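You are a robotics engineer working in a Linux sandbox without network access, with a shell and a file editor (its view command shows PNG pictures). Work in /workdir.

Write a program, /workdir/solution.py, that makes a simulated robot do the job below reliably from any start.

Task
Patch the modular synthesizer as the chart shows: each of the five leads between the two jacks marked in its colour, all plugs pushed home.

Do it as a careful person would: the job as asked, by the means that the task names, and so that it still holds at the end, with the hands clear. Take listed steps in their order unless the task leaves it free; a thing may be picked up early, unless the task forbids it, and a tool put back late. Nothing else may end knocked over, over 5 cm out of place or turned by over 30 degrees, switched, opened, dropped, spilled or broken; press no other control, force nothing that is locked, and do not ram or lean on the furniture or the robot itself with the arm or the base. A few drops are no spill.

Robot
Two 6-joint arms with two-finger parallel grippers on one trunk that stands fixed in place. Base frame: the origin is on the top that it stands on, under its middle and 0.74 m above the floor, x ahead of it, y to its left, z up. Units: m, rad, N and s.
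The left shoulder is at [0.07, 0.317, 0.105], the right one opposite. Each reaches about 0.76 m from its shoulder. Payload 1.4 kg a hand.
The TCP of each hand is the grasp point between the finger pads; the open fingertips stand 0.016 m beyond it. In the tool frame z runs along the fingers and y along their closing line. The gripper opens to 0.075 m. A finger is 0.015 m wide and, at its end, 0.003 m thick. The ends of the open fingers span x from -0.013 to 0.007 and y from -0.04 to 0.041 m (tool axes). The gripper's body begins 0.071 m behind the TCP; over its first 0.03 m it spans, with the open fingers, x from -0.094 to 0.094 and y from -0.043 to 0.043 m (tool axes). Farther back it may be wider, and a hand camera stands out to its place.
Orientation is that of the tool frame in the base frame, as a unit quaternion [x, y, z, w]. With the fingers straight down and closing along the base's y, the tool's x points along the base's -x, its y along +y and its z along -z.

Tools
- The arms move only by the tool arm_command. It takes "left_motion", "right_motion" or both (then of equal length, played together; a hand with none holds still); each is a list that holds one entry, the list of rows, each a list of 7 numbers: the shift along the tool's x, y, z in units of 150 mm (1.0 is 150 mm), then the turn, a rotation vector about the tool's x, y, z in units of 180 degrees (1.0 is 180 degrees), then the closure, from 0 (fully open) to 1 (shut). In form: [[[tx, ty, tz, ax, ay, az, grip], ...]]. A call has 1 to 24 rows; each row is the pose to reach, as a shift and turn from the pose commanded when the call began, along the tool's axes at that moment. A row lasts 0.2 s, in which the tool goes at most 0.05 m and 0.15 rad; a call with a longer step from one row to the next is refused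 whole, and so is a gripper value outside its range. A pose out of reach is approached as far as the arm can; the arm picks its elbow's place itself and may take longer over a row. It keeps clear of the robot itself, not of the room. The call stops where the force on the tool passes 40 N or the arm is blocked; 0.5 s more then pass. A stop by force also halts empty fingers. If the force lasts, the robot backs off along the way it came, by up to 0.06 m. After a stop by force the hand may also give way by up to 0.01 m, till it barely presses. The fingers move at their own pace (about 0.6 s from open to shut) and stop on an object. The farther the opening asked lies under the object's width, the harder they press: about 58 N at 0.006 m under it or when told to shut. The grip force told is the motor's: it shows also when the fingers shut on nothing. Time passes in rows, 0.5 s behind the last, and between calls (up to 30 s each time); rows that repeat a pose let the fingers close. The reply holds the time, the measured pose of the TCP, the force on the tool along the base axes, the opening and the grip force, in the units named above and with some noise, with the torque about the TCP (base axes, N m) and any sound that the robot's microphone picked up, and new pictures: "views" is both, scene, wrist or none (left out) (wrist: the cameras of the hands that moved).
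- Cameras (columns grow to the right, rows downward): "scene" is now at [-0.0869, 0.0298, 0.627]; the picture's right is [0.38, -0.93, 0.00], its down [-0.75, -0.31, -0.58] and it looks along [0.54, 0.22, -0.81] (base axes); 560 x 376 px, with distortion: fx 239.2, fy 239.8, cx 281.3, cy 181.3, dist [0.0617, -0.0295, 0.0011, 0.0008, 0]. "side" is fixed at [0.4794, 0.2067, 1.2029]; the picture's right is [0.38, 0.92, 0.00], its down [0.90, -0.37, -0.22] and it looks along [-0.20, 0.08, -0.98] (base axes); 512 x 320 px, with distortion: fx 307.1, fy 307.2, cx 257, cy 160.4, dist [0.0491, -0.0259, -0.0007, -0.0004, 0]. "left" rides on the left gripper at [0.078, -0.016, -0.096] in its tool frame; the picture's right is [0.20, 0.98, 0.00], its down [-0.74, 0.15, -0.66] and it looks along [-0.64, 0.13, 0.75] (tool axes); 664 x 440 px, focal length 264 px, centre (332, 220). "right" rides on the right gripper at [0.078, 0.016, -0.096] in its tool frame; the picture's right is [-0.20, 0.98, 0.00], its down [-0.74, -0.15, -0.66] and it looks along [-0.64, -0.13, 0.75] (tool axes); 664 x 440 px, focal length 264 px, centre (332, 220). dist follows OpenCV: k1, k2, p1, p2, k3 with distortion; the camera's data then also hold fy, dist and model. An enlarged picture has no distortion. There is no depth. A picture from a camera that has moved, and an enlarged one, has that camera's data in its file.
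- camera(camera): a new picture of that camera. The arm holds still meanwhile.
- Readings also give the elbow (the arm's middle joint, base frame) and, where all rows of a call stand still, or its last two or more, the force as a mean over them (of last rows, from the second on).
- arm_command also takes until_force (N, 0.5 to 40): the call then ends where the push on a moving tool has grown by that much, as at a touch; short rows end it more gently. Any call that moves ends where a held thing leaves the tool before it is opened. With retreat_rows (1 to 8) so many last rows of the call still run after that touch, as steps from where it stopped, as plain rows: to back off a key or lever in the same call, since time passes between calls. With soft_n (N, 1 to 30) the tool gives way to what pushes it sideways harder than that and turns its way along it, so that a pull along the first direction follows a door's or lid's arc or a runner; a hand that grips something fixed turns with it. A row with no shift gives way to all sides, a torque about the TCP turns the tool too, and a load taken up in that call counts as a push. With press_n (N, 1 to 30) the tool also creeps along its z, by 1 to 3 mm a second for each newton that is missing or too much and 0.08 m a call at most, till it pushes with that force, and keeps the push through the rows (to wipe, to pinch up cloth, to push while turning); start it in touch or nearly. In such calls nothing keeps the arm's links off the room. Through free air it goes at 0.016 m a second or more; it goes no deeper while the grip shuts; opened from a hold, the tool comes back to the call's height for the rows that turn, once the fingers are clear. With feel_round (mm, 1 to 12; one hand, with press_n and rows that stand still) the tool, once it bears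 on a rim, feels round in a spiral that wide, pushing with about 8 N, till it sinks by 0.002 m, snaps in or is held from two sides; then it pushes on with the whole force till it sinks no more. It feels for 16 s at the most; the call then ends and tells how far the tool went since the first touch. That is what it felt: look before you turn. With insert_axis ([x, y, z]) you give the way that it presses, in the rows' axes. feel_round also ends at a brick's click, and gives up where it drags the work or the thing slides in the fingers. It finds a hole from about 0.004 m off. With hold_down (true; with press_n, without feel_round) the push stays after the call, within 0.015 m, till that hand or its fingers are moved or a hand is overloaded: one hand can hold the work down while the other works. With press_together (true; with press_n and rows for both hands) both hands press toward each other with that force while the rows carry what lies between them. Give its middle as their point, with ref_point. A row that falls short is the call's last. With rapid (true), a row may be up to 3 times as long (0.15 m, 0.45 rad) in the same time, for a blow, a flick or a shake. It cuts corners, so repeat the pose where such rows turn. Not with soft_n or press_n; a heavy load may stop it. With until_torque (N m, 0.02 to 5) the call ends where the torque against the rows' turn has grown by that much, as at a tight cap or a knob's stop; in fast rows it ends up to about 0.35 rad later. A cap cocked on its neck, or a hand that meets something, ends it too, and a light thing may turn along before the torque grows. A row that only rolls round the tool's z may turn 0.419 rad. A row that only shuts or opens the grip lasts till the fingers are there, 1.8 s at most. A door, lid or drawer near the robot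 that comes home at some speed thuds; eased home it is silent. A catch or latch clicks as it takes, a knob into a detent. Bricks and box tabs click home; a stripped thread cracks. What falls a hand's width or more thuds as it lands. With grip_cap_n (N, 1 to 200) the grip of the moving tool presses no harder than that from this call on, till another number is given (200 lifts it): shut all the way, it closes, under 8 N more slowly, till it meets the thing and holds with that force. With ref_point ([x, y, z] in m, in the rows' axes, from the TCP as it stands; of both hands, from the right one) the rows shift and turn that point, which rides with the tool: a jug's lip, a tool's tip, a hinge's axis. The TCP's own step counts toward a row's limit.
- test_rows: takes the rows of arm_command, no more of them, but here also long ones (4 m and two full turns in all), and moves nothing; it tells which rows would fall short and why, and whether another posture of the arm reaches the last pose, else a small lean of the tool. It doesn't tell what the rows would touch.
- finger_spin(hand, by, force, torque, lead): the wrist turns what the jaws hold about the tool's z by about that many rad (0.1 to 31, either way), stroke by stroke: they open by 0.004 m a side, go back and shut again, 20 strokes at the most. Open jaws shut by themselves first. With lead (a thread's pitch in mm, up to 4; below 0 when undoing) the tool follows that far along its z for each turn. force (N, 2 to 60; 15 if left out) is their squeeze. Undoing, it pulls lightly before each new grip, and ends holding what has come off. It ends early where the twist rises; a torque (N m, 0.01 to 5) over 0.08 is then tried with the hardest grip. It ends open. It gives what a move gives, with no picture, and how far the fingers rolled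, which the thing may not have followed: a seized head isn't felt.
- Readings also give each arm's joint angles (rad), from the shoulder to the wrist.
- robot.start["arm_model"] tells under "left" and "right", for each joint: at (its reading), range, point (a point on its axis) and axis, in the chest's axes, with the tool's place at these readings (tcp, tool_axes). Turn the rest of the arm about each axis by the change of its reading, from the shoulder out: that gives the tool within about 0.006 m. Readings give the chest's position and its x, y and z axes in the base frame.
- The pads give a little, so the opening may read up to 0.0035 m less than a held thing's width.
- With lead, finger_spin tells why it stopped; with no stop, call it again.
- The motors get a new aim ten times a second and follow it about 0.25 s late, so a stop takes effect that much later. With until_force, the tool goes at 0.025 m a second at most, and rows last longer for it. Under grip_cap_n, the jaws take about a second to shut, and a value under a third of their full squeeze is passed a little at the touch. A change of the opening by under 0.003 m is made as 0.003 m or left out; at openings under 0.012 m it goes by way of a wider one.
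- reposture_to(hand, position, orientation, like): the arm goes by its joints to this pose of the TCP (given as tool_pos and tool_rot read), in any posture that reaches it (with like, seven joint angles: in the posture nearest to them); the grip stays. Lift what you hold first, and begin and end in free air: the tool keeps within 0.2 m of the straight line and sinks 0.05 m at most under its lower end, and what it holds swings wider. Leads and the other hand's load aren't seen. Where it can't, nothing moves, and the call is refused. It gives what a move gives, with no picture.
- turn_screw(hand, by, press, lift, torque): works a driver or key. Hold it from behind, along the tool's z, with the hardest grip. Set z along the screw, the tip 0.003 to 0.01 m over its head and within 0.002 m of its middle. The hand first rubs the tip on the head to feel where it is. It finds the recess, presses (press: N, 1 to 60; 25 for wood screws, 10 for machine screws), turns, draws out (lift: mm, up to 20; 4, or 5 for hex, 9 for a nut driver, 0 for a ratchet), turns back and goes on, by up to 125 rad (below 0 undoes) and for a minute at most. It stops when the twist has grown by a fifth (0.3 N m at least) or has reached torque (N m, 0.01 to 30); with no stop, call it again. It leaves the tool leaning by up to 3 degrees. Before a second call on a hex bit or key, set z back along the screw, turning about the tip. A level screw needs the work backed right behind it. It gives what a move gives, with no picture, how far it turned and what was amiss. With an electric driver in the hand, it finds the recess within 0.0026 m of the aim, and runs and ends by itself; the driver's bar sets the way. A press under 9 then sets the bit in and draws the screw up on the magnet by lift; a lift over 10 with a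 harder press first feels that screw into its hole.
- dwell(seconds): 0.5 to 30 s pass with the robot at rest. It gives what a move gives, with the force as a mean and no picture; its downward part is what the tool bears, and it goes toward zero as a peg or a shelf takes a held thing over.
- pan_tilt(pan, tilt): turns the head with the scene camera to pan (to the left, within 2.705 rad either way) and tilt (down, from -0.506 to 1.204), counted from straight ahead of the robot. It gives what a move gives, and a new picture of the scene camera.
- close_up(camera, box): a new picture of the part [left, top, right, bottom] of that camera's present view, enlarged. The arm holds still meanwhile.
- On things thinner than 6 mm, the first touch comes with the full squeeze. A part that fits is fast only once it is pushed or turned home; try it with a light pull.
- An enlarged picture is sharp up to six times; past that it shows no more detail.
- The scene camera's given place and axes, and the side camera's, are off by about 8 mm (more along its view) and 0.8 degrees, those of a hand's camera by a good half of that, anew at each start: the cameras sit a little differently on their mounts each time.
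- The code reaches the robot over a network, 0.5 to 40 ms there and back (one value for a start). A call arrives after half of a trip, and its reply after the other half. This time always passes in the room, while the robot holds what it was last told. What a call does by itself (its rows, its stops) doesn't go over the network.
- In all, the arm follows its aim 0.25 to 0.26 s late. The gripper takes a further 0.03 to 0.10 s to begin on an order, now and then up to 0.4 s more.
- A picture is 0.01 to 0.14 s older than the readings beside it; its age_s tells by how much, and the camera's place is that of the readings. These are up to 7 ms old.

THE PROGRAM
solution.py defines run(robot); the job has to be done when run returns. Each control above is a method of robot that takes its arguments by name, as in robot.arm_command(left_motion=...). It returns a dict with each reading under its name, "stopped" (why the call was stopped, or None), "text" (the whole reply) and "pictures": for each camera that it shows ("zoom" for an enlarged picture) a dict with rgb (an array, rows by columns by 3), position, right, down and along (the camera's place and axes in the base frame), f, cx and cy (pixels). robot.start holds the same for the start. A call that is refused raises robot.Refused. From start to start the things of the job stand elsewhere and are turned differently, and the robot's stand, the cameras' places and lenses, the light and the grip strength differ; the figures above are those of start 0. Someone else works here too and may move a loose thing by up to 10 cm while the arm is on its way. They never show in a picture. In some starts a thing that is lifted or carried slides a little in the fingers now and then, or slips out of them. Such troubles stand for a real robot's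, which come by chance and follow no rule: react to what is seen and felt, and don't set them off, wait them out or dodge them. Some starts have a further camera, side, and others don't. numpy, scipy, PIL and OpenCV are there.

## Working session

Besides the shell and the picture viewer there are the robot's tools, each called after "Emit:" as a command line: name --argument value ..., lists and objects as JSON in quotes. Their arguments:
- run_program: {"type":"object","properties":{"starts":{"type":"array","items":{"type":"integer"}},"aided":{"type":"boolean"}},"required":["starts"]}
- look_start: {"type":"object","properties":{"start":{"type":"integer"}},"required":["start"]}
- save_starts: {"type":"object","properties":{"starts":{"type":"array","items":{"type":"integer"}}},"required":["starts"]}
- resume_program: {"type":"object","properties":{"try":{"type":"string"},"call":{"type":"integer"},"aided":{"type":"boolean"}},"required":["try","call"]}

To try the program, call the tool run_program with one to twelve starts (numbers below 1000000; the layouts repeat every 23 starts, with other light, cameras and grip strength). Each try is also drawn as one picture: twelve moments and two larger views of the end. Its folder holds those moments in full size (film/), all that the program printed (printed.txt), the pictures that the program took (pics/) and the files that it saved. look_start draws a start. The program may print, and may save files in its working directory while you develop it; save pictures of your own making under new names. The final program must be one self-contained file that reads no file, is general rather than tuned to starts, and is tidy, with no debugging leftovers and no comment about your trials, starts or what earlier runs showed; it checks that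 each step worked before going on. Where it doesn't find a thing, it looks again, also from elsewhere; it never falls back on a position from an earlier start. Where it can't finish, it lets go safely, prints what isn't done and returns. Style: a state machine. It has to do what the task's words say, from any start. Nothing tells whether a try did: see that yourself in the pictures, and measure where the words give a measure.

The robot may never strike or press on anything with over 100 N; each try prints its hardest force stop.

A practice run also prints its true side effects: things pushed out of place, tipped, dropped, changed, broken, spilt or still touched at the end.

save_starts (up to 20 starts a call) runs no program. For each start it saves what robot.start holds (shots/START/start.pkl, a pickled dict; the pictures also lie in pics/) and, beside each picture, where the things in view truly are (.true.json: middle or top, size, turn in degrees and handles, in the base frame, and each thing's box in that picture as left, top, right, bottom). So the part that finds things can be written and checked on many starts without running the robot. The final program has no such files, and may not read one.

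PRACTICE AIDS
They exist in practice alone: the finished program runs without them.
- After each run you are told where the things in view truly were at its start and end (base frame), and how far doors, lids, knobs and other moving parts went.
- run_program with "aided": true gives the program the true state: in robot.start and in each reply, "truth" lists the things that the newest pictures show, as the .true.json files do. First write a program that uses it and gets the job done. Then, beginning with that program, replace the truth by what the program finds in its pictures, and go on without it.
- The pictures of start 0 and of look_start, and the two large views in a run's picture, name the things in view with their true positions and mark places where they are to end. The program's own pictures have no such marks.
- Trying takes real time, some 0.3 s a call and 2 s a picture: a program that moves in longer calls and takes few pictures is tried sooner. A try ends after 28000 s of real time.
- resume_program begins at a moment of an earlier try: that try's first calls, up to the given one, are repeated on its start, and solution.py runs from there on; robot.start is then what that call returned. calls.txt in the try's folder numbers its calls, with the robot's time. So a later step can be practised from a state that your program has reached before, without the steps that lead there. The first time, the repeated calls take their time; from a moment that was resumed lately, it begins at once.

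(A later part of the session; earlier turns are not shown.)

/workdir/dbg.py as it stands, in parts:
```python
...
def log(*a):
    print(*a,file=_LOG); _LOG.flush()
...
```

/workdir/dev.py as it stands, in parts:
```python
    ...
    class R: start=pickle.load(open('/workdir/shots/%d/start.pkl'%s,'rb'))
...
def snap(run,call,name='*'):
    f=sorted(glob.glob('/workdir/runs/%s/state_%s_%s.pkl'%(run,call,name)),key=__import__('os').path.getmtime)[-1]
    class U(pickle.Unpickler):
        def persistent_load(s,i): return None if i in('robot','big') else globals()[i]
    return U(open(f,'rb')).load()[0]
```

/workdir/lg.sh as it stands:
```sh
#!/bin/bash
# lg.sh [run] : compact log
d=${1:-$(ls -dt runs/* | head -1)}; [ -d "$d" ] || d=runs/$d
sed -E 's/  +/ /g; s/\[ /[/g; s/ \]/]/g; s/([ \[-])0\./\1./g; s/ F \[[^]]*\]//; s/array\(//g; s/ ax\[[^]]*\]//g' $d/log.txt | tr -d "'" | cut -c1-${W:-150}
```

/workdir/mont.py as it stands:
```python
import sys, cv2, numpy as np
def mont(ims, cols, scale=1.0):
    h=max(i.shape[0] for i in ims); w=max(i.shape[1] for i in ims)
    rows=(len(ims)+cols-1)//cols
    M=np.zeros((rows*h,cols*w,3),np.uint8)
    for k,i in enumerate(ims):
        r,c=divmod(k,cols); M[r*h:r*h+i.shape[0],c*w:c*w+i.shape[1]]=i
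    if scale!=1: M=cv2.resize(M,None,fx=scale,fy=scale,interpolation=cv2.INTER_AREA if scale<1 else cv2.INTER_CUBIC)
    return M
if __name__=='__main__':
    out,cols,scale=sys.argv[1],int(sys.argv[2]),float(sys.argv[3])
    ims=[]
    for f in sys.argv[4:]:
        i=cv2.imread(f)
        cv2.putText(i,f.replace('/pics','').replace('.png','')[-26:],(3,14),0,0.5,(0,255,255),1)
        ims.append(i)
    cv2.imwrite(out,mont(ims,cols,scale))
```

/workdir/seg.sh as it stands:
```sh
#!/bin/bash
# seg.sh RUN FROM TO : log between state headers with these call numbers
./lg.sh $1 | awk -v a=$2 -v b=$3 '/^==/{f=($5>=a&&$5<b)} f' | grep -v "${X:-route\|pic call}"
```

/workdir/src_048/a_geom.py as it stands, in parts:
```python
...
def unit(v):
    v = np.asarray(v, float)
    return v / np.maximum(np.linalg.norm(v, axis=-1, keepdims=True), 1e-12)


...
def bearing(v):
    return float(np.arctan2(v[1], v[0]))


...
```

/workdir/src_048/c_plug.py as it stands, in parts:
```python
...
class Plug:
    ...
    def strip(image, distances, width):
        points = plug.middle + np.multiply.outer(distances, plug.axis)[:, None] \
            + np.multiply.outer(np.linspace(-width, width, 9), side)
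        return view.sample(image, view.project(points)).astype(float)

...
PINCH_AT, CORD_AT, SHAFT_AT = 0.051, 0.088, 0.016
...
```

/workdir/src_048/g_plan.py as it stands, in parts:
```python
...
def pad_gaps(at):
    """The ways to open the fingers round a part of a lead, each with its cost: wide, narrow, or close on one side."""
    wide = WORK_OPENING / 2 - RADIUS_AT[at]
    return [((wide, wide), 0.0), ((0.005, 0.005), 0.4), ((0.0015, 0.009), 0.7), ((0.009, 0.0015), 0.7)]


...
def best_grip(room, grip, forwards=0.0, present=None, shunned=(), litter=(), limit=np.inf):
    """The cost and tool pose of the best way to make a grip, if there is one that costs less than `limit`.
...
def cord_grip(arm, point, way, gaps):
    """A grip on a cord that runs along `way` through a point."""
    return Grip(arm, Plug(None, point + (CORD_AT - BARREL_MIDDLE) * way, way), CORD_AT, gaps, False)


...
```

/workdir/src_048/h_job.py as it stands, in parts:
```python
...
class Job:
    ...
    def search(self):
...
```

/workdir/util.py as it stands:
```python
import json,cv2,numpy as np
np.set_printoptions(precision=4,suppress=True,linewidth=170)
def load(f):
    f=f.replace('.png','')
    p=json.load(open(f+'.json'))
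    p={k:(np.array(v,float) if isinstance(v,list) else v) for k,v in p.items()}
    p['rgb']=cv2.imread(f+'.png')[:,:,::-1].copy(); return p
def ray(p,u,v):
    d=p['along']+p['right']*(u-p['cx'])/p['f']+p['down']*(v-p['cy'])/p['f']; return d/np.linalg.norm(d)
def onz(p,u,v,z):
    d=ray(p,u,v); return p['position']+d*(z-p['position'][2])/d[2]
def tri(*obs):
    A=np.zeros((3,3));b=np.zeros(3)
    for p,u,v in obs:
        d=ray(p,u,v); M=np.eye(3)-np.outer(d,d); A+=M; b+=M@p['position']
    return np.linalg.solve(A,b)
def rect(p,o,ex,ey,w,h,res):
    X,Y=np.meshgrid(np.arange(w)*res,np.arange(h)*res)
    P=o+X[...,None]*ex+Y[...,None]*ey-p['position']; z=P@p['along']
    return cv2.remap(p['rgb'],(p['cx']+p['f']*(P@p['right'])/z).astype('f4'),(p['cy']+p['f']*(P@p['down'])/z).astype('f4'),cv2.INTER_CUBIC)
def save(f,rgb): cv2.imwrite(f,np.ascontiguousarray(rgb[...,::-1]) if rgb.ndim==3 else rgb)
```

View /workdir/v/a.png

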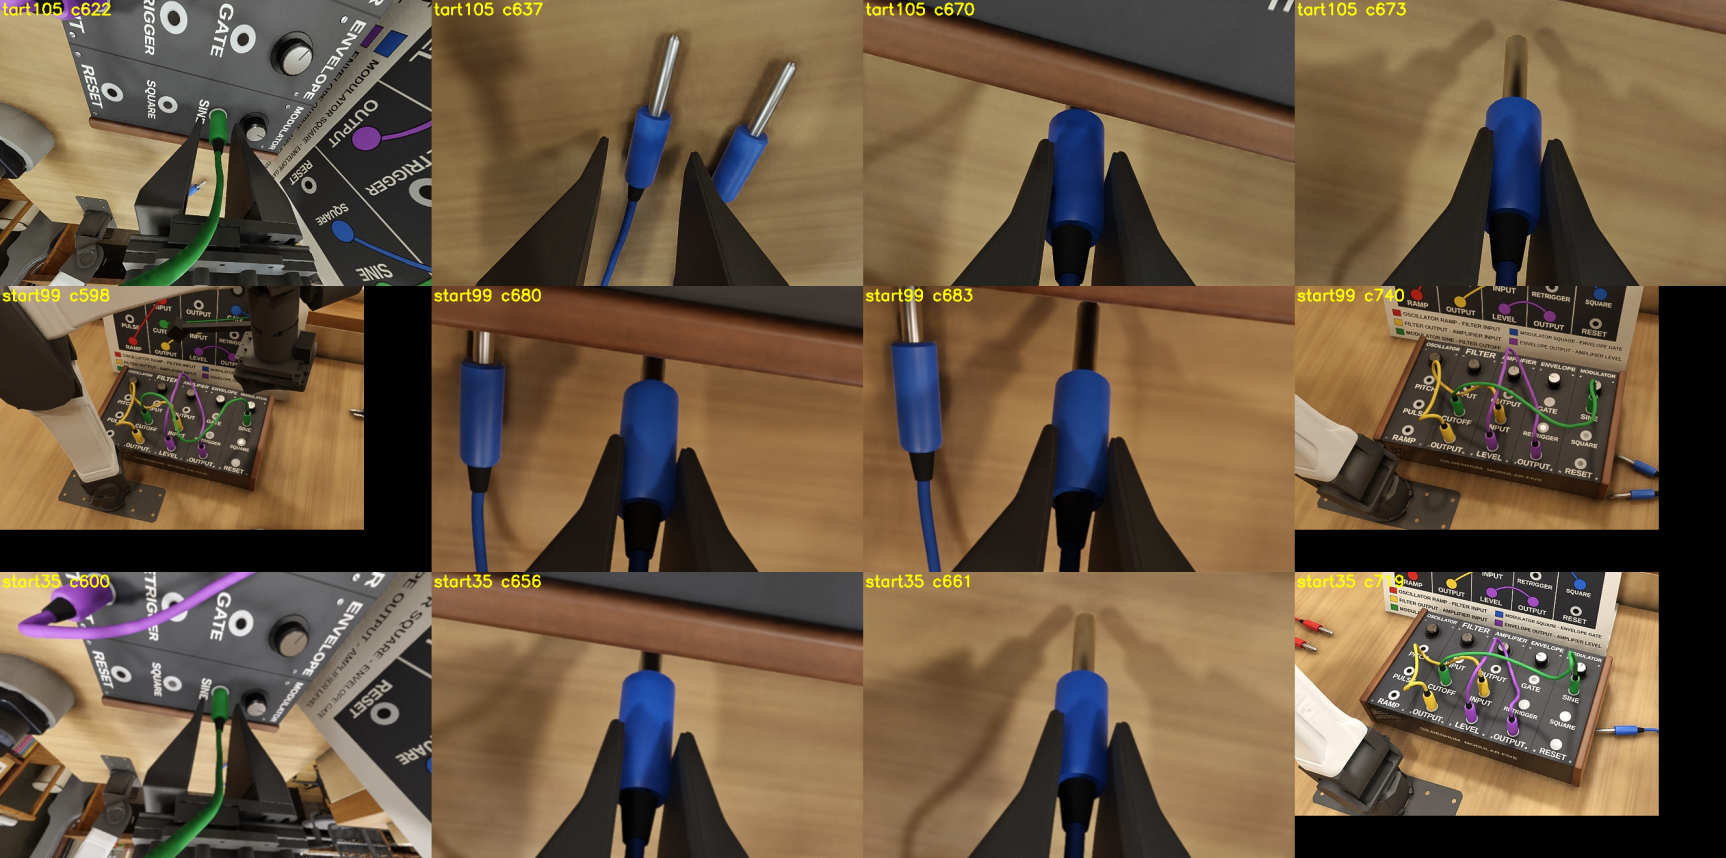

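```bash
cd /workdir && for s in 100 111; do grep -n -i "force\b" runs/048_start$s/calls.txt | head -3 | cut -c1-200; done; W=170 ./seg.sh 048_start100 136 165 | tail -32; W=170 ./seg.sh 048_start100 786 826 | grep -v "l T" | tail -20;  W=170 ./seg.sh 048_start100 820 826 | tail -8; W=170 ./seg.sh 048_start100 1091 1125 | tail -22
```

```text
 standing (1, 0) rise .0000 s0.00
== choose_lead yellow call 161 t173
== search yellow call 161 t173
 lookout [.19 .36 .] None
 lookout [.19 .36 .] None
 lookout [.28 .54 .] [.26 .57 .13]
 l T t177.5 p [.26 .57 .127] z [.51 -.29 -.81] f-30 err [-.6 .8 1.2] o .033 .0
 loose []
 grip False
 lookout [.12 .59 .] [.12 .6 .13]
 l T t179.4 p [.119 .601 .13] z [.4 -.11 -.91] f-14 err [.5 -.5 -1.2] o .033 .1
 loose []
 grip False
 lookout [.29 .08 .] [.31 .12 .13]
 l T t181.9 p [.16 .591 .269] z [.38 .31 -.87] f-28 err [-1. 1.6 -.9] o .033 .0
 l T t184.1 p [.3 .492 .27] z [.52 .01 -.86] f-49 err [-.2 1. -.7] o .033 .0
 l T t186.2 p [.365 .336 .27] z [.44 -.32 -.84] f-69 err [-.1 1.1 -.8] o .033 .0
 l T t188.3 p [.34 .172 .269] z [.18 -.55 -.81] f-86 err [1. 1.3 -.9] o .033 .0
 l T t190.4 p [.316 .114 .191] z [.01 -.59 -.81] f-91 err [-.6 -.3 .4] o .033 .0
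 l T t191.7 p [.307 .116 .129] z [-. -.59 -.81] f-90 err [.4 -.3 2.5] o .033 .0
 loose []
 grip False
 lookout [.36 .65 .] [.36 .67 .13]
 l T t194.2 p [.311 .116 .253] z [.04 -.59 -.8] f-91 err [1. .2 -1.7] o .033 .1
 l T t196.3 p [.312 .203 .269] z [.28 -.52 -.8] f-83 err [-.5 -1.3 -.6] o .033 .0
 l T t198.4 p [.325 .351 .269] z [.49 -.24 -.84] f-56 err [-.2 -.4 -.2] o .033 .0
 l T t200.6 p [.258 .484 .27] z [.5 .09 -.86] f-29 err [-. -.2 -.3] o .033 .0
 l T t202.7 p [.28 .588 .289] z [.49 .16 -.86] f-23 err [-1.7 -1. .2] o .033 .1
 l T t204.8 p [.359 .67 .242] z [.5 .1 -.86] f-21 err [-.6 .6 .4] o .033 .0
 l T t206.3 p [.357 .667 .133] z [.4 -.1 -.91] f-15 err [-.2 .8 2.7] o .033 .1
 loose []
 grip False
 l t964.9 p [.084 .429 .048] z [-.17 -. -.99] f-178 err [1. .8 -.8] o .0134 5.4
 l t966.2 p [.103 .428 .049] z [-.2 -. -.98] f-178 err [-5.1 -.6 -.1] o .0134 6.1
 wall -2.5 slant 83
 l t968.0 p [.106 .428 .069] z [-.21 -.01 -.98] f-178 err [-7.5 -1. -1.2] o .0133 4.2
 l t969.3 p [.114 .429 .08] z [-.13 . -.99] f-178 err [-9.4 -.4 -.7] o .0133 3.8
 l t970.7 p [.123 .428 .088] z [.05 . -1.] f-178 err [-10.7 -1. -.1] o .0134 4.6
 l t972.0 p [.131 .428 .089] z [.22 .01 -.97] f-178 err [-7.9 -1. -.5] o .0134 4.1
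 l t972.9 p [.131 .429 .089] z [.32 .01 -.95] f-178 err [-6.9 -.7 -.5] o .0134 4.0
 held green [.0065 -.0004 .0139] dir178 pitch-8 s0.90 tip [-.0007 -.0002 .0608]
 l t974.4 p [.143 .428 .087] z [.32 .01 -.95] f-178 err [-7.7 -1.3 -2.] o .0134 3.8
 held green [.0079 -.0001 .0153] dir7 pitch3 s0.99 tip [.011 .0003 .0627]
 l t975.5 p [.143 .428 .087] z [.32 .01 -.95] f-178 err [-7.7 -1.2 -2.3] o .0126 49.8
 l t976.7 p [.118 .43 .09] z [.36 .01 -.93] f-178 err [.3 1.4 .4] o .0126 50.2
 held green [.0073 -. .0163] dir4 pitch4 s0.93 tip [.0108 .0002 .0637]
== turn_plug green call 820 t977
 stance (4, 0) r0.233 pitch4 .79 -102
 stance (4, 0) r0.233 pitch7 .79 -102
== carry green call 820 t977
 settle
HITCH SNAG
 l T t992.8 p [.248 .325 .258] z [.48 .06 -.87] f-131 err [-1.6 .4 -.9] o .0126 49.7
 l T t993.5 p [.253 .313 .258] z [.48 .05 -.88] f-128 err [-1.7 .9 -1.8] o .0126 50.2
 l T t994.6 p [.264 .274 .26] z [.47 .01 -.88] f-118 err [-1.8 2. -2.2] o .0126 50.1
 l T t995.8 p [.271 .237 .262] z [.45 -.02 -.89] f-110 err [-2.2 4.5 -4.1] o .0126 49.8
 l T t996.9 p [.27 .204 .261] z [.42 -.03 -.91] f-101 err [-4.7 9.9 -8.9] o .0126 50.2
 l T t998.7 p [.268 .259 .262] z [.46 -.01 -.89] f-115 err [-.7 .6 -1.3] o .0126 49.8
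 settle
HITCH SNAG
 l T t1291.8 p [.125 .456 .13] z [.39 .11 -.92] f178 err [-. -.2 -.5] o .0122 49.9
 l T t1292.6 p [.126 .46 .15] z [.4 .16 -.9] f177 err [.1 -.3 -.6] o .0122 49.9
 l T t1293.3 p [.126 .462 .17] z [.42 .21 -.89] f175 err [.2 -.2 -1.2] o .0122 50.1
 l T t1294.0 p [.126 .461 .19] z [.43 .25 -.87] f174 err [-.1 -.5 -1.6] o .0122 50.1
 l T t1295.1 p [.123 .449 .247] z [.46 .38 -.8] f170 err [.3 -2.4 -4.] o .0122 49.9
 l T t1296.3 p [.13 .458 .266] z [.49 .37 -.79] f169 err [1.2 -6.1 -5.1] o .0122 49.7
 l T t1297.5 p [.148 .473 .265] z [.48 .32 -.82] f175 err [.2 -2.8 -2.9] o .0122 49.8
 l T t1298.6 p [.174 .448 .261] z [.48 .26 -.84] f-173 err [.3 -.7 -.6] o .0122 49.8
 l T t1299.7 p [.198 .418 .259] z [.49 .2 -.85] f-160 err [-.7 .3 -.2] o .0122 49.6
 l T t1300.7 p [.213 .395 .258] z [.48 .17 -.86] f-152 err [-.4 .1 -.1] o .0122 49.6
 l T t1301.4 p [.22 .384 .258] z [.48 .15 -.86] f-148 err [. .4 .3] o .0122 49.9
 l T t1302.2 p [.227 .372 .258] z [.48 .13 -.87] f-144 err [-.2 . .5] o .0122 50.6
 l T t1302.9 p [.233 .36 .258] z [.48 .12 -.87] f-140 err [-.2 .4 .2] o .0122 50.3
 l T t1303.6 p [.239 .348 .258] z [.47 .1 -.88] f-136 err [-.6 1.1 .1] o .0122 50.0
 l T t1304.3 p [.245 .335 .258] z [.47 .08 -.88] f-133 err [-.3 .2 -.4] o .0122 49.7
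 l T t1305.1 p [.25 .323 .258] z [.47 .07 -.88] f-130 err [-.3 .9 -.7] o .0122 50.3
 l T t1306.2 p [.263 .285 .261] z [.46 .04 -.89] f-120 err [-.2 .9 -.6] o .0122 50.2
 l T t1307.3 p [.268 .25 .262] z [.44 .03 -.9] f-111 err [-2.9 4.6 -3.2] o .0122 50.3
 l T t1308.5 p [.269 .221 .26] z [.42 .04 -.91] f-102 err [-6.3 12.6 -9.1] o .0122 50.4
 l T t1310.2 p [.265 .272 .262] z [.45 .03 -.89] f-117 err [-1.2 .9 -.9] o .0122 49.7
 settle
HITCH SNAG
```

```bash
cd /workdir && W=200 ./seg.sh 048_start100 136 161 | head -52; for s in 100 111; do grep -n -iE "stop|passed" runs/048_start$s/calls.txt | head -3 | cut -c1-200; done; head -5 runs/048_start111/calls.txt | cut -c1-200; python3 - <<'E'
import re,numpy as np
for s in (100,111):
    st=''
    for l in open('/workdir/runs/048_start%d/log.txt'%s):
        if l.startswith('=='): st=l.strip()
        m=re.search(r' F \[(.*?)\]',l)
        if m and np.linalg.norm([float(v) for v in m.group(1).split()])>36 or 'limit' in l: print(s,st,l.strip()[:260])
E
```

```text
== take_aim yellow call 136 t154
 held yellow [.0119 -.0003 .0251] dir-19 pitch2 s0.99 tip [.0138 -.0009 .0725]
 panel [.2197 .3103 .065] [-.1 .7 -3.8] 13
== align yellow call 138 t154
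 l t155.0 p [.19 .368 .15] z [.03 -.02 -1.] f146 err [.2 -1.5 -.] o .0109 49.5
 l t155.7 p [.191 .369 .146] z [.03 -.01 -1.] f146 err [1. -1.6 -.5] o .0109 50.1
 l t156.4 p [.19 .37 .144] z [.02 -.01 -1.] f146 err [.8 -.8 -.] o .0109 50.0
 panel [.2191 .3099 .0652] [-.3 .8 -3.7] 13
 tip [.1 1.5 5.8] tilt [-.1 .3] k0.0
 l t157.3 p [.189 .369 .144] z [.03 -.01 -1.] f146 err [.6 -.6 .] o .0109 49.1
 panel [.2191 .3091 .065] [-.3 .8 -3.8] 13
 tip [-.3 1.2 5.8] tilt [. .3] k0.0
 l t158.3 p [.189 .368 .143] z [.03 -.01 -1.] f146 err [-.1 -.2 -.3] o .0109 50.4
 panel [.2193 .3085 .0654] [-.4 .7 -3.9] 13
 tip [-1.1 1.1 5.1] tilt [-.1 .3] k0.0
 l t159.2 p [.19 .368 .143] z [.03 -.02 -1.] f146 err [-.2 -.2 -.7] o .0109 50.0
 panel [.2193 .3091 .0651] [-.3 .8 -4.] 13
 tip [-.1 -.8 5.2] tilt [. -.2] k0.0
 l t160.2 p [.19 .368 .143] z [.03 -.02 -1.] f146 err [-.3 -.5 -1.] o .0109 49.5
 panel [.2194 .3094 .0651] [-.3 .7 -3.8] 13
 tip [.3 -.6 5.3] tilt [. -.2] k0.0
== enter yellow call 150 t160
 l t162.1 p [.19 .368 .128] z [.02 -.02 -1.] f146 err [-.1 -.6 1.1] o .0109 49.9
 tip [-.1 -.1 -9.9] tilt [-.2 -.] k0.0
 settle
HITCH row 4 : the held thing left the tool; the commanded pose is now the measured one
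== recover yellow call 153 t164
 l t165.1 p [.19 .362 .116] z [.02 -.05 -1.] f146 err [-.3 -.3 .4] o .033 .1
== lift_clear yellow call 154 t165
 l T t166.6 p [.189 .362 .215] z [.41 .06 -.91] f143 err [-.7 .4 -1.1] o .033 .1
== choose_lead yellow call 156 t167
== inspect yellow call 156 t167
 r T t167.4 p [.272 -.356 .22] z [.33 -.09 -.94] f165 err [-.1 -. -.5] o .075 .1
 l T t169.7 p [.212 .442 .266] z [.44 .3 -.85] f179 err [-.2 -1.5 -1.5] o .033 .1
 l T t171.8 p [.166 .584 .228] z [.16 .35 -.92] f-125 err [.3 -.9 -.3] o .033 .1
 l T t173.3 p [.079 .658 .18] z [.02 .29 -.96] f-93 err [1. -1.4 -.3] o .033 .1
 panel [.2391 .3063 .0615] [-.7 -.3 1.2] 14 {(0, 0): .98, (0, 1): .73, (0, 2): 1.0, (1, 0): 1.0, (1, 1): .98, (1, 2): .88, (2, 0): 1.0, (2, 2): 1.0, (3, 0): 1.0, (3, 1): 1.0, (3, 2): 1.0, (4, 0): 1.0,
 standing (1, 2) rise .0159 s0.86
 standing (2, 1) rise .0006 s0.81
 standing (2, 2) rise .0000 s0.00
 standing (3, 2) rise .0000 s0.00
 standing (1, 1) rise .0000 s0.00
 standing (4, 0) rise .0000 s0.00
 standing (3, 0) rise .0000 s0.00
 standing (4, 1) rise .0000 s0.00
 standing (0, 2) rise .0000 s0.00
 standing (1, 0) rise .0000 s0.00
1 2.4 s arm_command
2 3.7 s arm_command
3 7.5 s arm_command
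4 8.9 s arm_command
5 8.9 s close_up
111 == press purple call 493 t510 l  t517.7 p [0.15  0.188 0.102] z [-0.05 -0.1  -0.99] f73 err [16.7 11.2 35. ] F [ 0.   3.5 36. ] o 0.0122 59.8
```

```bash
cd /workdir && for s in 100 111; do awk '/^==/{s=$0} /settle/{print s}' runs/048_start$s/log.txt | sort | uniq -c | head -12; done; python3 - <<'E'
import re,glob,ast
for f in sorted(glob.glob('/workdir/runs/0[34]8_*/log.txt')):
    rings={}; st=''
    for l in open(f):
        if l.startswith('=='): st=l.split()
        if st[1]=='inspect':
            if '{' in l and 'panel' in l: rings=ast.literal_eval(l[l.index('{'):])
            m=re.search(r'standing (\(.*?\)) rise ([-\d.]+) s([\d.]+)',l)
            if m:
                j=ast.literal_eval(m.group(1))
                if float(m.group(3))>0.35 and (rings.get(j,0)>0.8 or float(m.group(2))>0.004): print(f[14:27],st[4],j,'rise',m.group(2),'s',m.group(3),'ring',rings.get(j))
E
```

```text
      1 == carry green call 1118 t1290
      1 == carry green call 820 t977
      1 == enter yellow call 150 t160
      1 == finish red call 2305 t2430
      1 == press red call 2229 t2359
      1 == turn_plug green call 1034 t1201
      1 == turn_plug green call 637 t783
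      5 == free_cord purple call 432 t454
      6 == free_cord purple call 504 t522
      1 == press purple call 566 t574Traceback (most recent call last):
  File "<stdin>", line 6, in <module>
IndexError: string index out of range
```

```bash
cd /workdir && for s in 95 96 97 102 109 111 100; do echo "--- $s"; grep -E "^==|loose|grip |haul \(|haul None|HITCH|lookout" runs/048_start$s/log.txt | awk '/^== search/{n=0;buf=""} {buf=buf"\n"$0} /^== haul/{ if(buf ~ /== fetch/) print buf; buf=""}' | grep -vE "grip False|== (choose|lift|insp)" | sed -E 's/ ax\[[^]]*\]//g; s/  +/ /g; s/array//g; s/0\././g' | cut -c1-150 | tail -n 22; done 2>/dev/null | head -150
```

```text
--- 95
== close_in yellow call 87 t104
 loose ['yellow [.3171 .0203 .0217] dir17 pitch122 s.65']
== take yellow call 91 t108
== approach yellow call 96 t114
 loose ['yellow [.2983 .0112 .0295] dir27 pitch132 s.95']
 grip ('left', True, .051, [1.0, 1.0], 'yellow [.2983 .0112 .0295] dir27 pitch132 s.95', ([ .6 , .19, -.77]), 80)
== close_in yellow call 99 t114
 loose []
== take yellow call 103 t119
== approach yellow call 110 t126
 loose ['yellow [.2719 .0084 .0226] dir27 pitch123 s.73']
 grip ('left', True, .051, [1.0, 1.0], 'yellow [.2719 .0084 .0226] dir27 pitch123 s.73', ([ .6 , .19, -.77]), 80)
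== close_in yellow call 113 t127
 loose []
== take yellow call 117 t131
== approach yellow call 122 t137
 loose ['yellow [.2496 .0101 .0216] dir24 pitch120 s.83']
 grip ('left', False, .088, [14.0, 14.0], 'yellow [.2496 .0101 .0216] dir24 pitch120 s.83', ([ .37, .17, -.91]), 24)
== approach yellow call 125 t138
== fetch yellow call 125 t138
 haul (([.203, .056, .075]), ([ .55, -.83, -. ]), ([14., 14.]), ([ ., ., -1.]), 119, 14, ([.276, .007, .166]), 119)
== haul yellow call 145 t166
--- 96

== search purple call 385 t421
 lookout [.11 .09 . ] [.08 .11 .13]
 loose []
 lookout [.11 .09 . ] [.09 .12 .13]
 loose []
 lookout [ .13 -.05 . ] [ .17 -.07 .14]
 loose []
 lookout [.29 .01 . ] [.3 .01 .14]
 loose []
== fetch purple call 444 t489
 haul (([.161, .068, .075]), ([-.32, .72, -.61]), ([14., 14.]), ([ ., ., -1.]), 113, 13, ([.218, .003, .203]), 113)
== haul purple call 488 t534
--- 97

== search green call 610 t638
 lookout [.29 .53 . ] [.28 .54 .14]
 loose ['green [.2744 .4826 .0361] dir152 pitch-140 s.89']
 grip ('left', True, .051, [1.0, 1.0], 'green [.2744 .4826 .0361] dir152 pitch-140 s.89', ([ .23, -.36, -.9 ]), -35)
== approach green call 619 t648
 loose ['green [.2738 .4796 .0345] dir152 pitch-140 s.93']
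 grip ('left', True, .051, [1.0, 1.0], 'green [.2738 .4796 .0345] dir152 pitch-140 s.93', ([-.05, -.42, -.9 ]), -75)
== approach green call 623 t652
 loose ['green [.2738 .4804 .0293] dir150 pitch-140 s.92']
 grip ('left', True, .051, [1.0, 1.0], 'green [.2738 .4804 .0293] dir150 pitch-140 s.92', ([ .22, -.36, -.9 ]), -37)
== approach green call 627 t654
 loose ['green [.2735 .4804 .0345] dir152 pitch-140 s.90']
 grip ('left', True, .051, [1.0, 1.0], 'green [.2735 .4804 .0345] dir152 pitch-140 s.90', ([-.05, -.42, -.9 ]), -75)
== approach green call 632 t658
 loose ['green [.2745 .4801 .0293] dir150 pitch-140 s.92']
 grip ('left', True, .051, [1.0, 1.0], 'green [.2745 .4801 .0293] dir150 pitch-140 s.92', ([ .22, -.36, -.9 ]), -37)
== approach green call 637 t661
== fetch green call 637 t661
 haul (([.349, .416, .149]), ([-.31, .55, -.78]), ([14., 14.]), ([ .19, -.03, -.98]), 125, 15, ([.21 , .523, .198]), 127)
== haul green call 686 t703
--- 102
 lookout [ .14 -.05 . ] [ .15 -.01 .13]
 loose []
 lookout [.25 .47 . ] [.25 .46 .14]
 loose []
 lookout [.09 .51 . ] [.11 .47 .13]
 loose []
== fetch purple call 465 t463
 haul (([.094, .19 , .078]), ([ .39, -.02, -.92]), ([5., 5.]), ([ .16, -.22, -.96]), 125, 25, ([ .272, -.007, .166]), 125)
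== haul purple call 508 t500

== search red call 1283 t1251
 lookout [.26 .48 . ] [.25 .49 .14]
 loose ['red [.3197 .398 .0124] dir6 pitch105 s.98']
 lookout [.26 .48 . ] [.21 .49 .2 ]
 loose ['red [.3266 .3937 .0099] dir7 pitch101 s1.00']
 lookout [.25 .47 . ] [.29 .44 .13]
 loose ['red [.3118 .4043 .0018] dir7 pitch89 s.95']
 lookout [.32 .59 . ] [.31 .6 .14]
 loose ['red [.3225 .4007 .0211] dir0 pitch111 s.98']
== fetch red call 1296 t1272
 haul (([.142, .401, .071]), ([ .49, .24, -.84]), ([14., 14.]), ([ .24, .19, -.95]), -75, 13, ([.167, .382, .219]), -72)
== haul red call 1337 t1318
--- 109

== search red call 1152 t1077
 lookout [.3 .56 . ] [.3 .57 .14]
 loose []
 lookout [.3 .56 . ] [.25 .58 .2 ]
 loose []
 lookout [.29 .55 . ] [.24 .54 .13]
 loose []
 lookout [.38 .65 . ] [.34 .68 .14]
 loose []
== fetch red call 1184 t1111
 haul (([.264, .24 , .145]), ([-.9 , .25, -.36]), ([14., 14.]), ([ .13, -.04, -.99]), 164, 23, ([.212, .553, .203]), 164)
== haul red call 1237 t1162
--- 111

== search green call 685 t686
 lookout [.25 .45 . ] [.25 .46 .14]
 loose ['green [.2424 .4043 .0371] dir159 pitch-141 s.90']
 grip ('left', True, .051, [1.0, 1.0], 'green [.2424 .4043 .0371] dir159 pitch-141 s.90', ([ .27, -.33, -.9 ]), -28)
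== approach green call 692 t694
 loose ['green [.2386 .4063 .0385] dir159 pitch-141 s.91']
 grip ('left', True, .051, [1.0, 1.0], 'green [.2386 .4063 .0385] dir159 pitch-141 s.91', ([ . , -.43, -.9 ]), -68)
== approach green call 695 t697
 loose ['green [.2408 .4016 .0318] dir159 pitch-141 s.90']
 grip ('left', True, .051, [1.0, 1.0], 'green [.2408 .4016 .0318] dir159 pitch-141 s.90', ([ .27, -.33, -.9 ]), -29)
== approach green call 698 t700
 loose ['green [.2382 .4062 .038 ] dir159 pitch-141 s.90']
 grip ('left', True, .051, [1.0, 1.0], 'green [.2382 .4062 .038 ] dir159 pitch-141 s.90', ([ . , -.43, -.9 ]), -68)
== approach green call 702 t703
 loose ['green [.2411 .4014 .0318] dir159 pitch-141 s.89']
 grip ('left', True, .051, [1.0, 1.0], 'green [.2411 .4014 .0318] dir159 pitch-141 s.89', ([ .27, -.33, -.9 ]), -29)
== approach green call 706 t707
== fetch green call 706 t707
 haul (([.337, .337, .141]), ([-.41, .47, -.78]), ([14., 14.]), ([ .18, -.21, -.96]), 131, 22, ([.136, .392, .238]), 128)
== haul green call 750 t748
--- 100
 loose ['green [.3141 .4882 .0064] dir3 pitch91 s.81']
 grip ('left', False, .088, [2.0, 9.0], 'green [.3141 .4882 .0064] dir3 pitch91 s.81', ([-.16, -.45, -.88]), -170)
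== close_in green call 920 t1074
 loose []
== take green call 924 t1080
== approach green call 929 t1085
== fetch green call 929 t1085
 haul (([.302, .464, .084]), ([-.38, .44, -.81]), ([14., 14.]), ([ .42, -.48, -.77]), 131, 16, ([.194, .487, .147]), 131)
== haul green call 970 t1122

== search red call 1990 t2129
 lookout [.29 .55 . ] [.27 .55 .13]
 loose []
 lookout [.29 .55 . ] [.29 .56 .13]
 loose []
 lookout [.28 .54 . ] [.32 .52 .12]
 loose []
 lookout [.36 .65 . ] [.35 .67 .13]
 loose []
== fetch red call 2015 t2154
 haul (([.125, .381, .064]), ([-.81, -.58, .02]), ([14., 14.]), ([ .12, -.41, -.9 ]), -147, 23, ([.225, .533, .157]), -147)
== haul red call 2061 t2201
```

```bash
cd /workdir && ls runs/048_start99/cords_*; cat t56.py | head -40; cat > t64.py <<'E'
from dev import *
job=snap('048_start99',1293,'fetch'); room=job.room; arm=job.left
import glob
print(room.panel.p, room.chart.p)
for f in sorted(glob.glob('runs/048_start99/cords_*.pkl')):
    c=pickle.load(open(f,'rb'))[(1,0)]; print(f,len(c)); print(c[::3].T.round(3))
cord=pickle.load(open('runs/048_start99/cords_1331.pkl','rb'))[(1,0)]
for k in range(9,50,2):
    for gaps,_ in pad_gaps(CORD_AT)[:2]:
        g=cord_grip(arm,cord[k],unit(cord[k+2]-cord[k-2]),gaps); e,p=best_grip(room,g)
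        if p: print(k,cord[k].round(3),gaps[0],'%.2f'%e,p.R[:,2].round(2),int(np.degrees(bearing(p.R[:,0]))))
E
python3 t64.py
```

```text
runs/048_start99/cords_1331.pkl
runs/048_start99/cords_1447.pkl
runs/048_start99/cords_1562.pkl
runs/048_start99/cords_1764.pkl
runs/048_start99/cords_1945.pkl
runs/048_start99/cords_2123.pkl
runs/048_start99/cords_2239.pkl
from dev import *
def reg(k):
    out=[]
    for tag,rgb,p,R,f,c in pickle.load(open('v/reg.pkl','rb'))[k]:
        v=View.__new__(View); v.rgb,v.pose,v.f,v.c,v.size,v.tag=rgb,Pose(p,R),f,c,np.array(rgb.shape[1::-1]),tag; out.append(v)
    return out
BGR=dict(red=(0,0,255),yellow=(0,220,220),green=(0,200,0),blue=(255,100,0),purple=(220,0,200))
def plot(clouds,room,title='',extra=()):
    S=1500; im=np.full((520+330,820,3),30,np.uint8)
    top=lambda p:(int((0.54-p[1])*S),int((0.37-p[0])*S)); side=lambda p:(int((0.54-p[1])*S),int(845-p[2]*S))
    cs=room.panel.out([[x,y,0] for x,y in ((CASE_X[0],CASE_Y),(CASE_X[1],CASE_Y),(CASE_X[1],-CASE_Y),(CASE_X[0],-CASE_Y))])
    cv2.polylines(im,[np.array([top(c) for c in cs])],True,(128,128,128)); cv2.circle(im,top([0.06,0.3]),int(0.05*S),(128,128,128)); cv2.circle(im,top([0.06,0.3]),int(0.075*S),(80,80,80))
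    cv2.line(im,side(cs[0]),side(cs[2]),(128,128,128))
    for j in room.seated: cv2.circle(im,top(room.jack_point(j)),10,BGR[room.seated[j]])
    for col,P in clouds.items():
        for p in P: cv2.circle(im,top(p),1,BGR[col],-1); cv2.circle(im,side(p),1,BGR[col],-1)
    for a,b,c in extra: cv2.line(im,top(a),top(b),c,1); cv2.line(im,side(a),side(b),c,1)
    cv2.putText(im,title,(3,22),0,0.7,(255,255,255),1)
    return im
def votes(views,room,colour,P):
    n=0
    for v in views:
        px=v.project(P); m=colour_maps(v)[colour]
        m=cv2.dilate(m,np.ones((3,3),np.uint8))
        n=n+v.sample(m,px)*v.inside(px)*(v.pose.into(P)[...,2]>0.03)
    return n
if __name__=='__main__':
    ims=[]
    for k,(src,c,n) in enumerate((('038_start41',1315,'finish'),('038_start43',725,'search'))):
        room=snap(src,c,n).room; vs=reg(k)
        g=grid(np.arange(-0.17,0.14,0.003),np.arange(-0.25,0.25,0.003)).reshape(-1,1,3)+np.arange(-0.064,0.14,0.003)[None,:,None]*UP
        P=room.panel.out(g)
        for sel,need in (((2,4,6,10,12,14),3.3),((1,2,5,9,10,13),3.3),((1,2,5,9,10,13),2.7)):
            t=time.time(); sub=[vs[i] for i in sel]
            free=room.case_distance(P)>-0.002
            clouds={col:P[(votes(sub,room,col,P)>need)&free] for col in set(room.seated.values())}
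            print(time.time()-t,{c:len(p) for c,p in clouds.items()})
            ims.append(plot(clouds,room,str([v.tag for v in sub[:3]])+str(need)))
    cv2.imwrite('v/a.png',mont(ims,3,0.66))
[0.1893 0.1599 0.066 ] [0.3936 0.2061 0.1334]
runs/048_start99/cords_1331.pkl 57
[[0.232 0.236 0.251 0.268 0.286 0.303 0.321 0.339 0.356 0.372 0.38  0.374 0.366 0.357 0.349 0.342 0.34  0.337 0.334]
 [0.221 0.222 0.225 0.227 0.228 0.226 0.227 0.226 0.224 0.216 0.202 0.193 0.197 0.207 0.218 0.231 0.244 0.26  0.277]
 [0.111 0.128 0.136 0.136 0.134 0.13  0.129 0.127 0.122 0.119 0.111 0.097 0.082 0.071 0.06  0.049 0.037 0.029 0.026]]
runs/048_start99/cords_1447.pkl 48
[[0.23  0.235 0.249 0.266 0.284 0.301 0.318 0.334 0.35  0.362 0.365 0.358 0.348 0.339 0.332 0.327]
 [0.223 0.222 0.224 0.225 0.224 0.221 0.219 0.215 0.208 0.197 0.185 0.179 0.186 0.199 0.213 0.229]
 [0.111 0.128 0.137 0.137 0.134 0.129 0.123 0.118 0.113 0.107 0.094 0.079 0.066 0.059 0.049 0.043]]
runs/048_start99/cords_1562.pkl 43
[[0.23  0.235 0.249 0.266 0.284 0.299 0.315 0.331 0.346 0.356 0.357 0.35  0.338 0.33  0.323]
 [0.223 0.222 0.224 0.226 0.224 0.219 0.215 0.21  0.202 0.191 0.178 0.175 0.182 0.196 0.212]
 [0.111 0.128 0.137 0.138 0.135 0.128 0.12  0.115 0.108 0.1   0.087 0.071 0.061 0.053 0.047]]
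runs/048_start99/cords_1764.pkl 38
[[0.23  0.234 0.249 0.266 0.283 0.297 0.311 0.325 0.339 0.346 0.345 0.336 0.326]
 [0.225 0.222 0.224 0.225 0.221 0.215 0.209 0.203 0.195 0.181 0.172 0.17  0.18 ]
 [0.111 0.128 0.137 0.139 0.136 0.127 0.117 0.108 0.099 0.091 0.076 0.061 0.051]]
runs/048_start99/cords_1945.pkl 30
[[0.23  0.233 0.247 0.264 0.28  0.291 0.304 0.317 0.33  0.337]
 [0.225 0.222 0.225 0.225 0.219 0.212 0.204 0.197 0.188 0.175]
 [0.111 0.129 0.138 0.135 0.128 0.116 0.106 0.097 0.088 0.078]]
runs/048_start99/cords_2123.pkl 30
[[0.23  0.233 0.247 0.264 0.279 0.292 0.304 0.317 0.33  0.337]
 [0.225 0.222 0.225 0.224 0.22  0.213 0.206 0.198 0.189 0.176]
 [0.111 0.129 0.138 0.135 0.127 0.116 0.106 0.096 0.087 0.077]]
runs/048_start99/cords_2239.pkl 34
[[0.23  0.235 0.249 0.266 0.281 0.293 0.305 0.318 0.33  0.337 0.336 0.325]
 [0.223 0.222 0.224 0.225 0.219 0.212 0.206 0.199 0.188 0.175 0.165 0.165]
 [0.111 0.128 0.137 0.134 0.127 0.115 0.104 0.094 0.086 0.076 0.061 0.047]]
9 [0.268 0.227 0.136] 0.0143 0.12 [ 0.14  0.03 -0.99] -169
9 [0.268 0.227 0.136] 0.005 0.12 [ 0.14  0.03 -0.99] -169
11 [0.28  0.228 0.135] 0.0143 0.12 [ 0.14  0.01 -0.99] -175
11 [0.28  0.228 0.135] 0.005 0.12 [ 0.14  0.01 -0.99] -175
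13 [0.292 0.228 0.132] 0.0143 0.12 [ 0.14 -0.   -0.99] 179
13 [0.292 0.228 0.132] 0.005 0.12 [ 0.14 -0.   -0.99] 179
15 [0.303 0.226 0.13 ] 0.0143 0.12 [ 0.14 -0.   -0.99] 178
15 [0.303 0.226 0.13 ] 0.005 0.12 [ 0.14 -0.   -0.99] 178
17 [0.315 0.225 0.129] 0.0143 0.17 [ 0.27  0.03 -0.96] -174
17 [0.315 0.225 0.129] 0.005 0.17 [ 0.27  0.03 -0.96] -174
19 [0.327 0.226 0.128] 0.0143 0.17 [ 0.27  0.03 -0.96] -174
19 [0.327 0.226 0.128] 0.005 0.17 [ 0.27  0.03 -0.96] -174
21 [0.339 0.226 0.127] 0.0143 0.24 [ 0.41 -0.   -0.91] 179
21 [0.339 0.226 0.127] 0.005 0.24 [ 0.41 -0.   -0.91] 179
23 [0.351 0.225 0.124] 0.0143 0.61 [ 0.41  0.01 -0.91] -178
23 [0.351 0.225 0.124] 0.005 0.61 [ 0.41  0.01 -0.91] -178
25 [0.362 0.222 0.12 ] 0.0143 0.86 [ 0.43 -0.01 -0.9 ] 157
25 [0.362 0.222 0.12 ] 0.005 0.76 [ 0.43 -0.01 -0.9 ] 157
```

```bash
cd /workdir && python3 - <<'E'
import re,glob,ast
for f in sorted(glob.glob('/workdir/runs/0[34]8_*/log.txt')):
    rings={}; st=['','']
    for l in open(f):
        if l.startswith('=='): st=l.split()
        if st[1]=='inspect':
            if '{' in l and 'panel' in l: rings=ast.literal_eval(l[l.index('{'):])
            m=re.search(r'standing (\(.*?\)) rise ([-\d.]+) s([\d.]+)',l)
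            if m:
                j=ast.literal_eval(m.group(1))
                if float(m.group(3))>0.35 and (rings.get(j,0)>0.8 or float(m.group(2))>0.004): print(f[14:27],st[4],j,'rise',m.group(2),'s',m.group(3),'ring',rings.get(j))
E
W=190 ./seg.sh 048_start100 2229 2240 | head -24; W=190 ./seg.sh 048_start111 566 575 | head -20
```

```text
038_start34/l 1062 (1, 1) rise 0.0065 s 0.40 ring None
038_start40/l 1737 (1, 1) rise 0.0088 s 0.53 ring None
048_start100/ 156 (1, 2) rise 0.0159 s 0.86 ring 0.88
048_start100/ 202 (1, 2) rise 0.0159 s 0.86 ring 0.88
048_start100/ 252 (1, 2) rise 0.0159 s 0.86 ring 0.88
048_start100/ 303 (1, 2) rise 0.0159 s 0.86 ring 0.88
048_start100/ 354 (1, 2) rise 0.0159 s 0.87 ring 0.88
048_start100/ 666 (1, 2) rise 0.0153 s 0.82 ring 0.88
048_start100/ 870 (1, 2) rise 0.0156 s 0.87 ring 0.85
048_start100/ 1057 (1, 2) rise 0.0154 s 0.85 ring 0.88
048_start100/ 1165 (1, 2) rise 0.0151 s 0.85 ring 0.83
048_start100/ 1602 (1, 2) rise 0.0152 s 0.84 ring 0.9
048_start100/ 1693 (1, 2) rise 0.0152 s 0.84 ring 0.88
048_start98/l 1270 (2, 1) rise 0.0181 s 0.64 ring None
048_start98/l 1319 (2, 1) rise 0.0166 s 0.61 ring None
048_start98/l 1374 (2, 1) rise 0.0167 s 0.50 ring None
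048_start99/l 2587 (4, 0) rise 0.0193 s 0.39 ring None
048_start99/l 2680 (4, 0) rise 0.0191 s 0.39 ring None
== press red call 2229 t2359
 l t2360.2 p [.175 .425 .111] z [-.03 -.01 -1.] f-33 err [12. 2.9 12.5] o .0124 50.0
 l t2361.3 p [.175 .425 .109] z [-.03 -.02 -1.] f-33 err [18.4 4.9 17.] o .0124 50.2
 l t2362.4 p [.174 .425 .103] z [-.04 -.03 -1.] f-33 err [24.4 7.2 18.3] o .0124 50.1
 l t2363.3 p [.175 .425 .102] z [-.04 -.02 -1.] f-33 err [25.2 8. 22.4] o .0124 50.8
 l t2364.6 p [.174 .424 .1] z [-.04 -.02 -1.] f-33 err [31.6 8.9 26.5] o .0124 50.0
 l t2365.7 p [.173 .423 .098] z [-.04 -.03 -1.] f-33 err [37.8 11.5 32.] o .0124 50.1
 settle
== check red call 2237 t2368
 l t2368.6 p [.176 .426 .099] z [-.02 -. -1.] f-34 err [.1 .3 .1] o .0264 .2
 panel [.2112 .3 .0652] [-.5 1.4 -3.6] 4
 standing (0, 2) rise -.0001 s0.46
== withdraw red call 2239 t2369
== lift_clear red call 2239 t2369
 l T t2369.6 p [.176 .426 .118] z [-.02 -.01 -1.] f-34 err [-.2 -.3 -1.4] o .0264 .1
 l T t2370.3 p [.176 .426 .138] z [-.02 -. -1.] f-34 err [. -.3 -1.] o .0264 .2
 l T t2371.0 p [.176 .426 .159] z [.02 .09 -1.] f-34 err [-.3 .6 -.7] o .0264 .1
 l T t2371.8 p [.176 .426 .179] z [.08 .18 -.98] f-33 err [-.8 .5 -.3] o .0264 .0
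 l T t2372.5 p [.176 .426 .198] z [.13 .26 -.96] f-33 err [-.5 .1 -.9] o .0264 .1
 l T t2373.2 p [.175 .426 .219] z [.17 .35 -.92] f-33 err [-1.2 .2 -.6] o .0264 .0
== press purple call 566 t574
 l t575.5 p [.156 .195 .106] z [.02 -.07 -1.] f178 err [-13.7 4. 16.8] o .0129 60.0
 l t576.4 p [.156 .196 .106] z [.01 -.06 -1.] f178 err [-13.4 1.3 14.3] o .0129 59.7
 l t577.4 p [.156 .196 .105] z [.01 -.06 -1.] f178 err [-13.8 -1.6 20.5] o .0129 59.8
 l t578.3 p [.156 .196 .104] z [. -.06 -1.] f178 err [-14.2 -4.4 24.8] o .0129 59.4
 l t579.2 p [.154 .197 .102] z [-. -.05 -1.] f179 err [-15. -6.9 29.] o .013 59.9
 l t580.1 p [.154 .197 .101] z [-. -.05 -1.] f178 err [-14.8 -10. 34.7] o .0129 59.9
 settle
== check purple call 574 t582
 l t582.7 p [.154 .196 .103] z [-. -.06 -1.] f178 err [-.7 1. .3] o .026 .0
 panel [.2032 .1958 .0697] [-4.1 -1. 5.5] 8
 standing (2, 2) rise .0004 s0.52
```

```bash
cd /workdir && W=190 ./seg.sh 048_start111 400 566 | grep -v "l T\|panel\|settle" | cut -c1-130 | awk '/^==/{n=0} {n++; if(n<3||/snap|standing|cords/) print; else last=$0} /^==/{}' | head -60; grep -E "^==|standing|HITCH|cords" runs/048_start98/log.txt | awk '/^==/{f=($5>440&&$5<545)} f' | cut -c1-100 | tr '\n' ';' | sed 's/  */ /g'; echo;  grep -E "^==|standing|HITCH|cords" runs/048_start98/log.txt | awk '/^==/{f=($5>1265)} f' | cut -c1-100 | tr '\n' ';' | sed 's/  */ /g'
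```

```text
== take_aim purple call 403 t430
 held purple [.0107 -.0005 .0185] dir2 pitch7 s0.73 tip [.0171 -.0002 .0656]
== align purple call 405 t430
 l t431.7 p [.154 .187 .148] z [-.06 -.2 -.98] f70 err [1.4 .9 .7] o .0122 59.9
== enter purple call 411 t434
 l t435.8 p [.151 .185 .129] z [-.05 -.21 -.98] f70 err [.1 1.9 4.2] o .0122 59.9
== check purple call 415 t438
 l t439.3 p [.152 .185 .126] z [-.06 -.2 -.98] f70 err [1. 1.7 -1.4] o .0262 .2
 standing (2, 2) rise .0171 s0.93
== regrip purple call 417 t439
 l t440.5 p [.154 .192 .125] z [-.03 -.16 -.99] f70 err [1.2 -.7 3.2] o .0262 .0
== press purple call 421 t443
 l t443.9 p [.154 .193 .115] z [-.04 -.14 -.99] f70 err [6.7 -.9 10.5] o .0123 59.8
== check purple call 430 t454
 l t454.5 p [.151 .195 .108] z [-.05 -.13 -.99] f70 err [-.6 .9 -.9] o .0262 .1
 standing (2, 2) rise .0036 s0.92
== free_cord purple call 432 t454
 l t467.8 p [.159 .236 .11] z [-. -.46 -.89] f106 err [2.8 1.4 1.4] o .0262 .2
== lift_clear purple call 466 t490
== choose_lead purple call 473 t494
== revisit purple call 473 t494
 l t503.9 p [.156 .203 .161] z [.03 -.05 -1.] f73 err [.8 -.8 1.3] o .0237 .0
== check purple call 487 t506
 l t506.5 p [.153 .193 .132] z [-.02 -.07 -1.] f74 err [. -.1 1.3] o .0267 .0
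 standing (2, 2) rise .0049 s0.85
== regrip purple call 489 t506
 l t508.4 p [.156 .188 .11] z [. -.11 -.99] f74 err [3.2 -4.4 5.] o .0267 .4
== press purple call 493 t510
 l t511.7 p [.151 .188 .106] z [-.03 -.1 -.99] f74 err [5.1 -2.6 17.7] o .0123 59.5
== check purple call 502 t521
 l t521.7 p [.149 .195 .11] z [-.05 -.08 -1.] f73 err [.1 -1.4 .4] o .0262 .0
 standing (2, 2) rise .0043 s0.90
== free_cord purple call 504 t522
 l t535.2 p [.156 .236 .11] z [-. -.46 -.89] f108 err [2.3 .9 .9] o .0262 .0
== lift_clear purple call 539 t552
== choose_lead purple call 546 t556
== revisit purple call 546 t556
 l t567.6 p [.152 .205 .162] z [.03 -.01 -1.] f178 err [-2.4 3.7 1.7] o .0244 .7
== check purple call 560 t570
 l t570.3 p [.153 .195 .133] z [-.01 -.06 -1.] f179 err [-8.1 6.6 1.6] o .0243 .3
 standing (2, 2) rise .0039 s0.79
== regrip purple call 562 t570
 l t572.2 p [.155 .193 .11] z [.01 -.07 -1.] f179 err [-12. 7.6 5.] o .0244 .8
== take_aim purple call 442 t480;== align purple call 444 t480;== enter purple call 452 t485;== feel purple call 456 t490;== check purple call 462 t502; standing (2, 2) rise 0.0154 s0.60;== regrip purple call 464 t508;== press purple call 468 t511;== check purple call 476 t523; standing (2, 2) rise 0.0079 s0.71;== regrip purple call 478 t523;== press purple call 482 t526;== check purple call 488 t534; standing (2, 2) rise 0.0045 s0.69;== regrip purple call 490 t535;== press purple call 494 t538;== check purple call 503 t550; standing (2, 2) rise 0.0040 s0.69;== regrip purple call 505 t551;== press purple call 509 t554;== check purple call 517 t564; standing (2, 2) rise 0.0030 s0.62;== regrip purple call 519 t565;== press purple call 523 t569;== check purple call 532 t579; standing (2, 2) rise 0.0024 s0.66;== regrip purple call 534 t585;HITCH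 too many tries to press the plug home;== recover purple call 534 t585;== lift_clear purple call 535 t591;== choose_lead purple call 541 t594;== inspect purple call 541 t594; standing (1, 2) rise 0.0006 s0.63; standing (2, 1) rise 0.0011 s0.62; standing (2, 2) rise 0.0019 s0.95; standing (3, 2) rise 0.0007 s0.87; standing (1, 1) rise 0.0000 s0.00; standing (4, 0) rise 0.0000 s0.00; standing (3, 0) rise 0.0000 s0.00; standing (4, 1) rise 0.0000 s0.00; standing (0, 2) rise 0.0000 s0.00; standing (1, 0) rise 0.0000 s0.00;
== choose_lead red call 1270 t1256;== inspect red call 1270 t1256; standing (1, 2) rise 0.0009 s0.66; standing (2, 1) rise 0.0181 s0.64; standing (2, 2) rise 0.0010 s0.64; standing (3, 2) rise 0.0009 s0.88; standing (1, 1) rise 0.0007 s0.71; standing (4, 0) rise 0.0011 s0.82; standing (3, 0) rise 0.0006 s0.46; standing (4, 1) rise 0.0007 s0.74; standing (0, 2) rise 0.0006 s0.99; standing (1, 0) rise 0.0010 s0.65;== choose_lead red call 1286 t1268;== revisit yellow call 1286 t1268;== check yellow call 1297 t1286; standing (2, 1) rise -0.0010 s0.63;== regrip yellow call 1299 t1286;== press yellow call 1303 t1290;== check yellow call 1311 t1300; standing (2, 1) rise 0.0005 s0.58;== withdraw yellow call 1313 t1301;== lift_clear yellow call 1313 t1301;== choose_lead yellow call 1319 t1306;== inspect yellow call 1319 t1306; standing (1, 2) rise 0.0007 s0.67; standing (2, 1) rise 0.0166 s0.61; standing (2, 2) rise 0.0003 s0.75; standing (3, 2) rise 0.0007 s0.87; standing (1, 1) rise 0.0006 s0.69; standing (4, 0) rise 0.0010 s0.80; standing (3, 0) rise 0.0021 s0.34; standing (4, 1) rise 0.0007 s0.74; standing (0, 2) rise 0.0008 s1.00; standing (1, 0) rise 0.0010 s0.60;== choose_lead yellow call 1337 t1322;== revisit yellow call 1337 t1322;== check yellow call 1351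 t1340; standing (2, 1) rise 0.0012 s0.80;== regrip yellow call 1353 t1340;== press yellow call 1357 t1344;== check yellow call 1366 t1354; standing (2, 1) rise 0.0007 s0.69;== withdraw yellow call 1368 t1355;== lift_clear yellow call 1368 t1355;== choose_lead yellow call 1374 t1360;== inspect yellow call 1374 t1360; standing (1, 2) rise 0.0007 s0.62; standing (2, 1) rise 0.0167 s0.50; standing (2, 2) rise 0.0007 s0.64; standing (3, 2) rise 0.0011 s0.87; standing (1, 1) rise 0.0010 s0.87; standing (4, 0) rise 0.0011 s0.81; standing (3, 0) rise -0.0001 s0.41; standing (4, 1) rise 0.0004 s0.75; standing (0, 2) rise 0.0009 s0.98; standing (1, 0) rise 0.0011 s0.63;== choose_lead yellow call 1402 t1381;== tidy yellow call 1402 t1381; cords y(1, 2) n30 r0.084 g(4, 0) n34 r0.141 y(2, 1) n1 r0.150 g(1, 1) n34 r0.140 b(3, 0) n34 r;== finish yellow call 1457 t1430;
```

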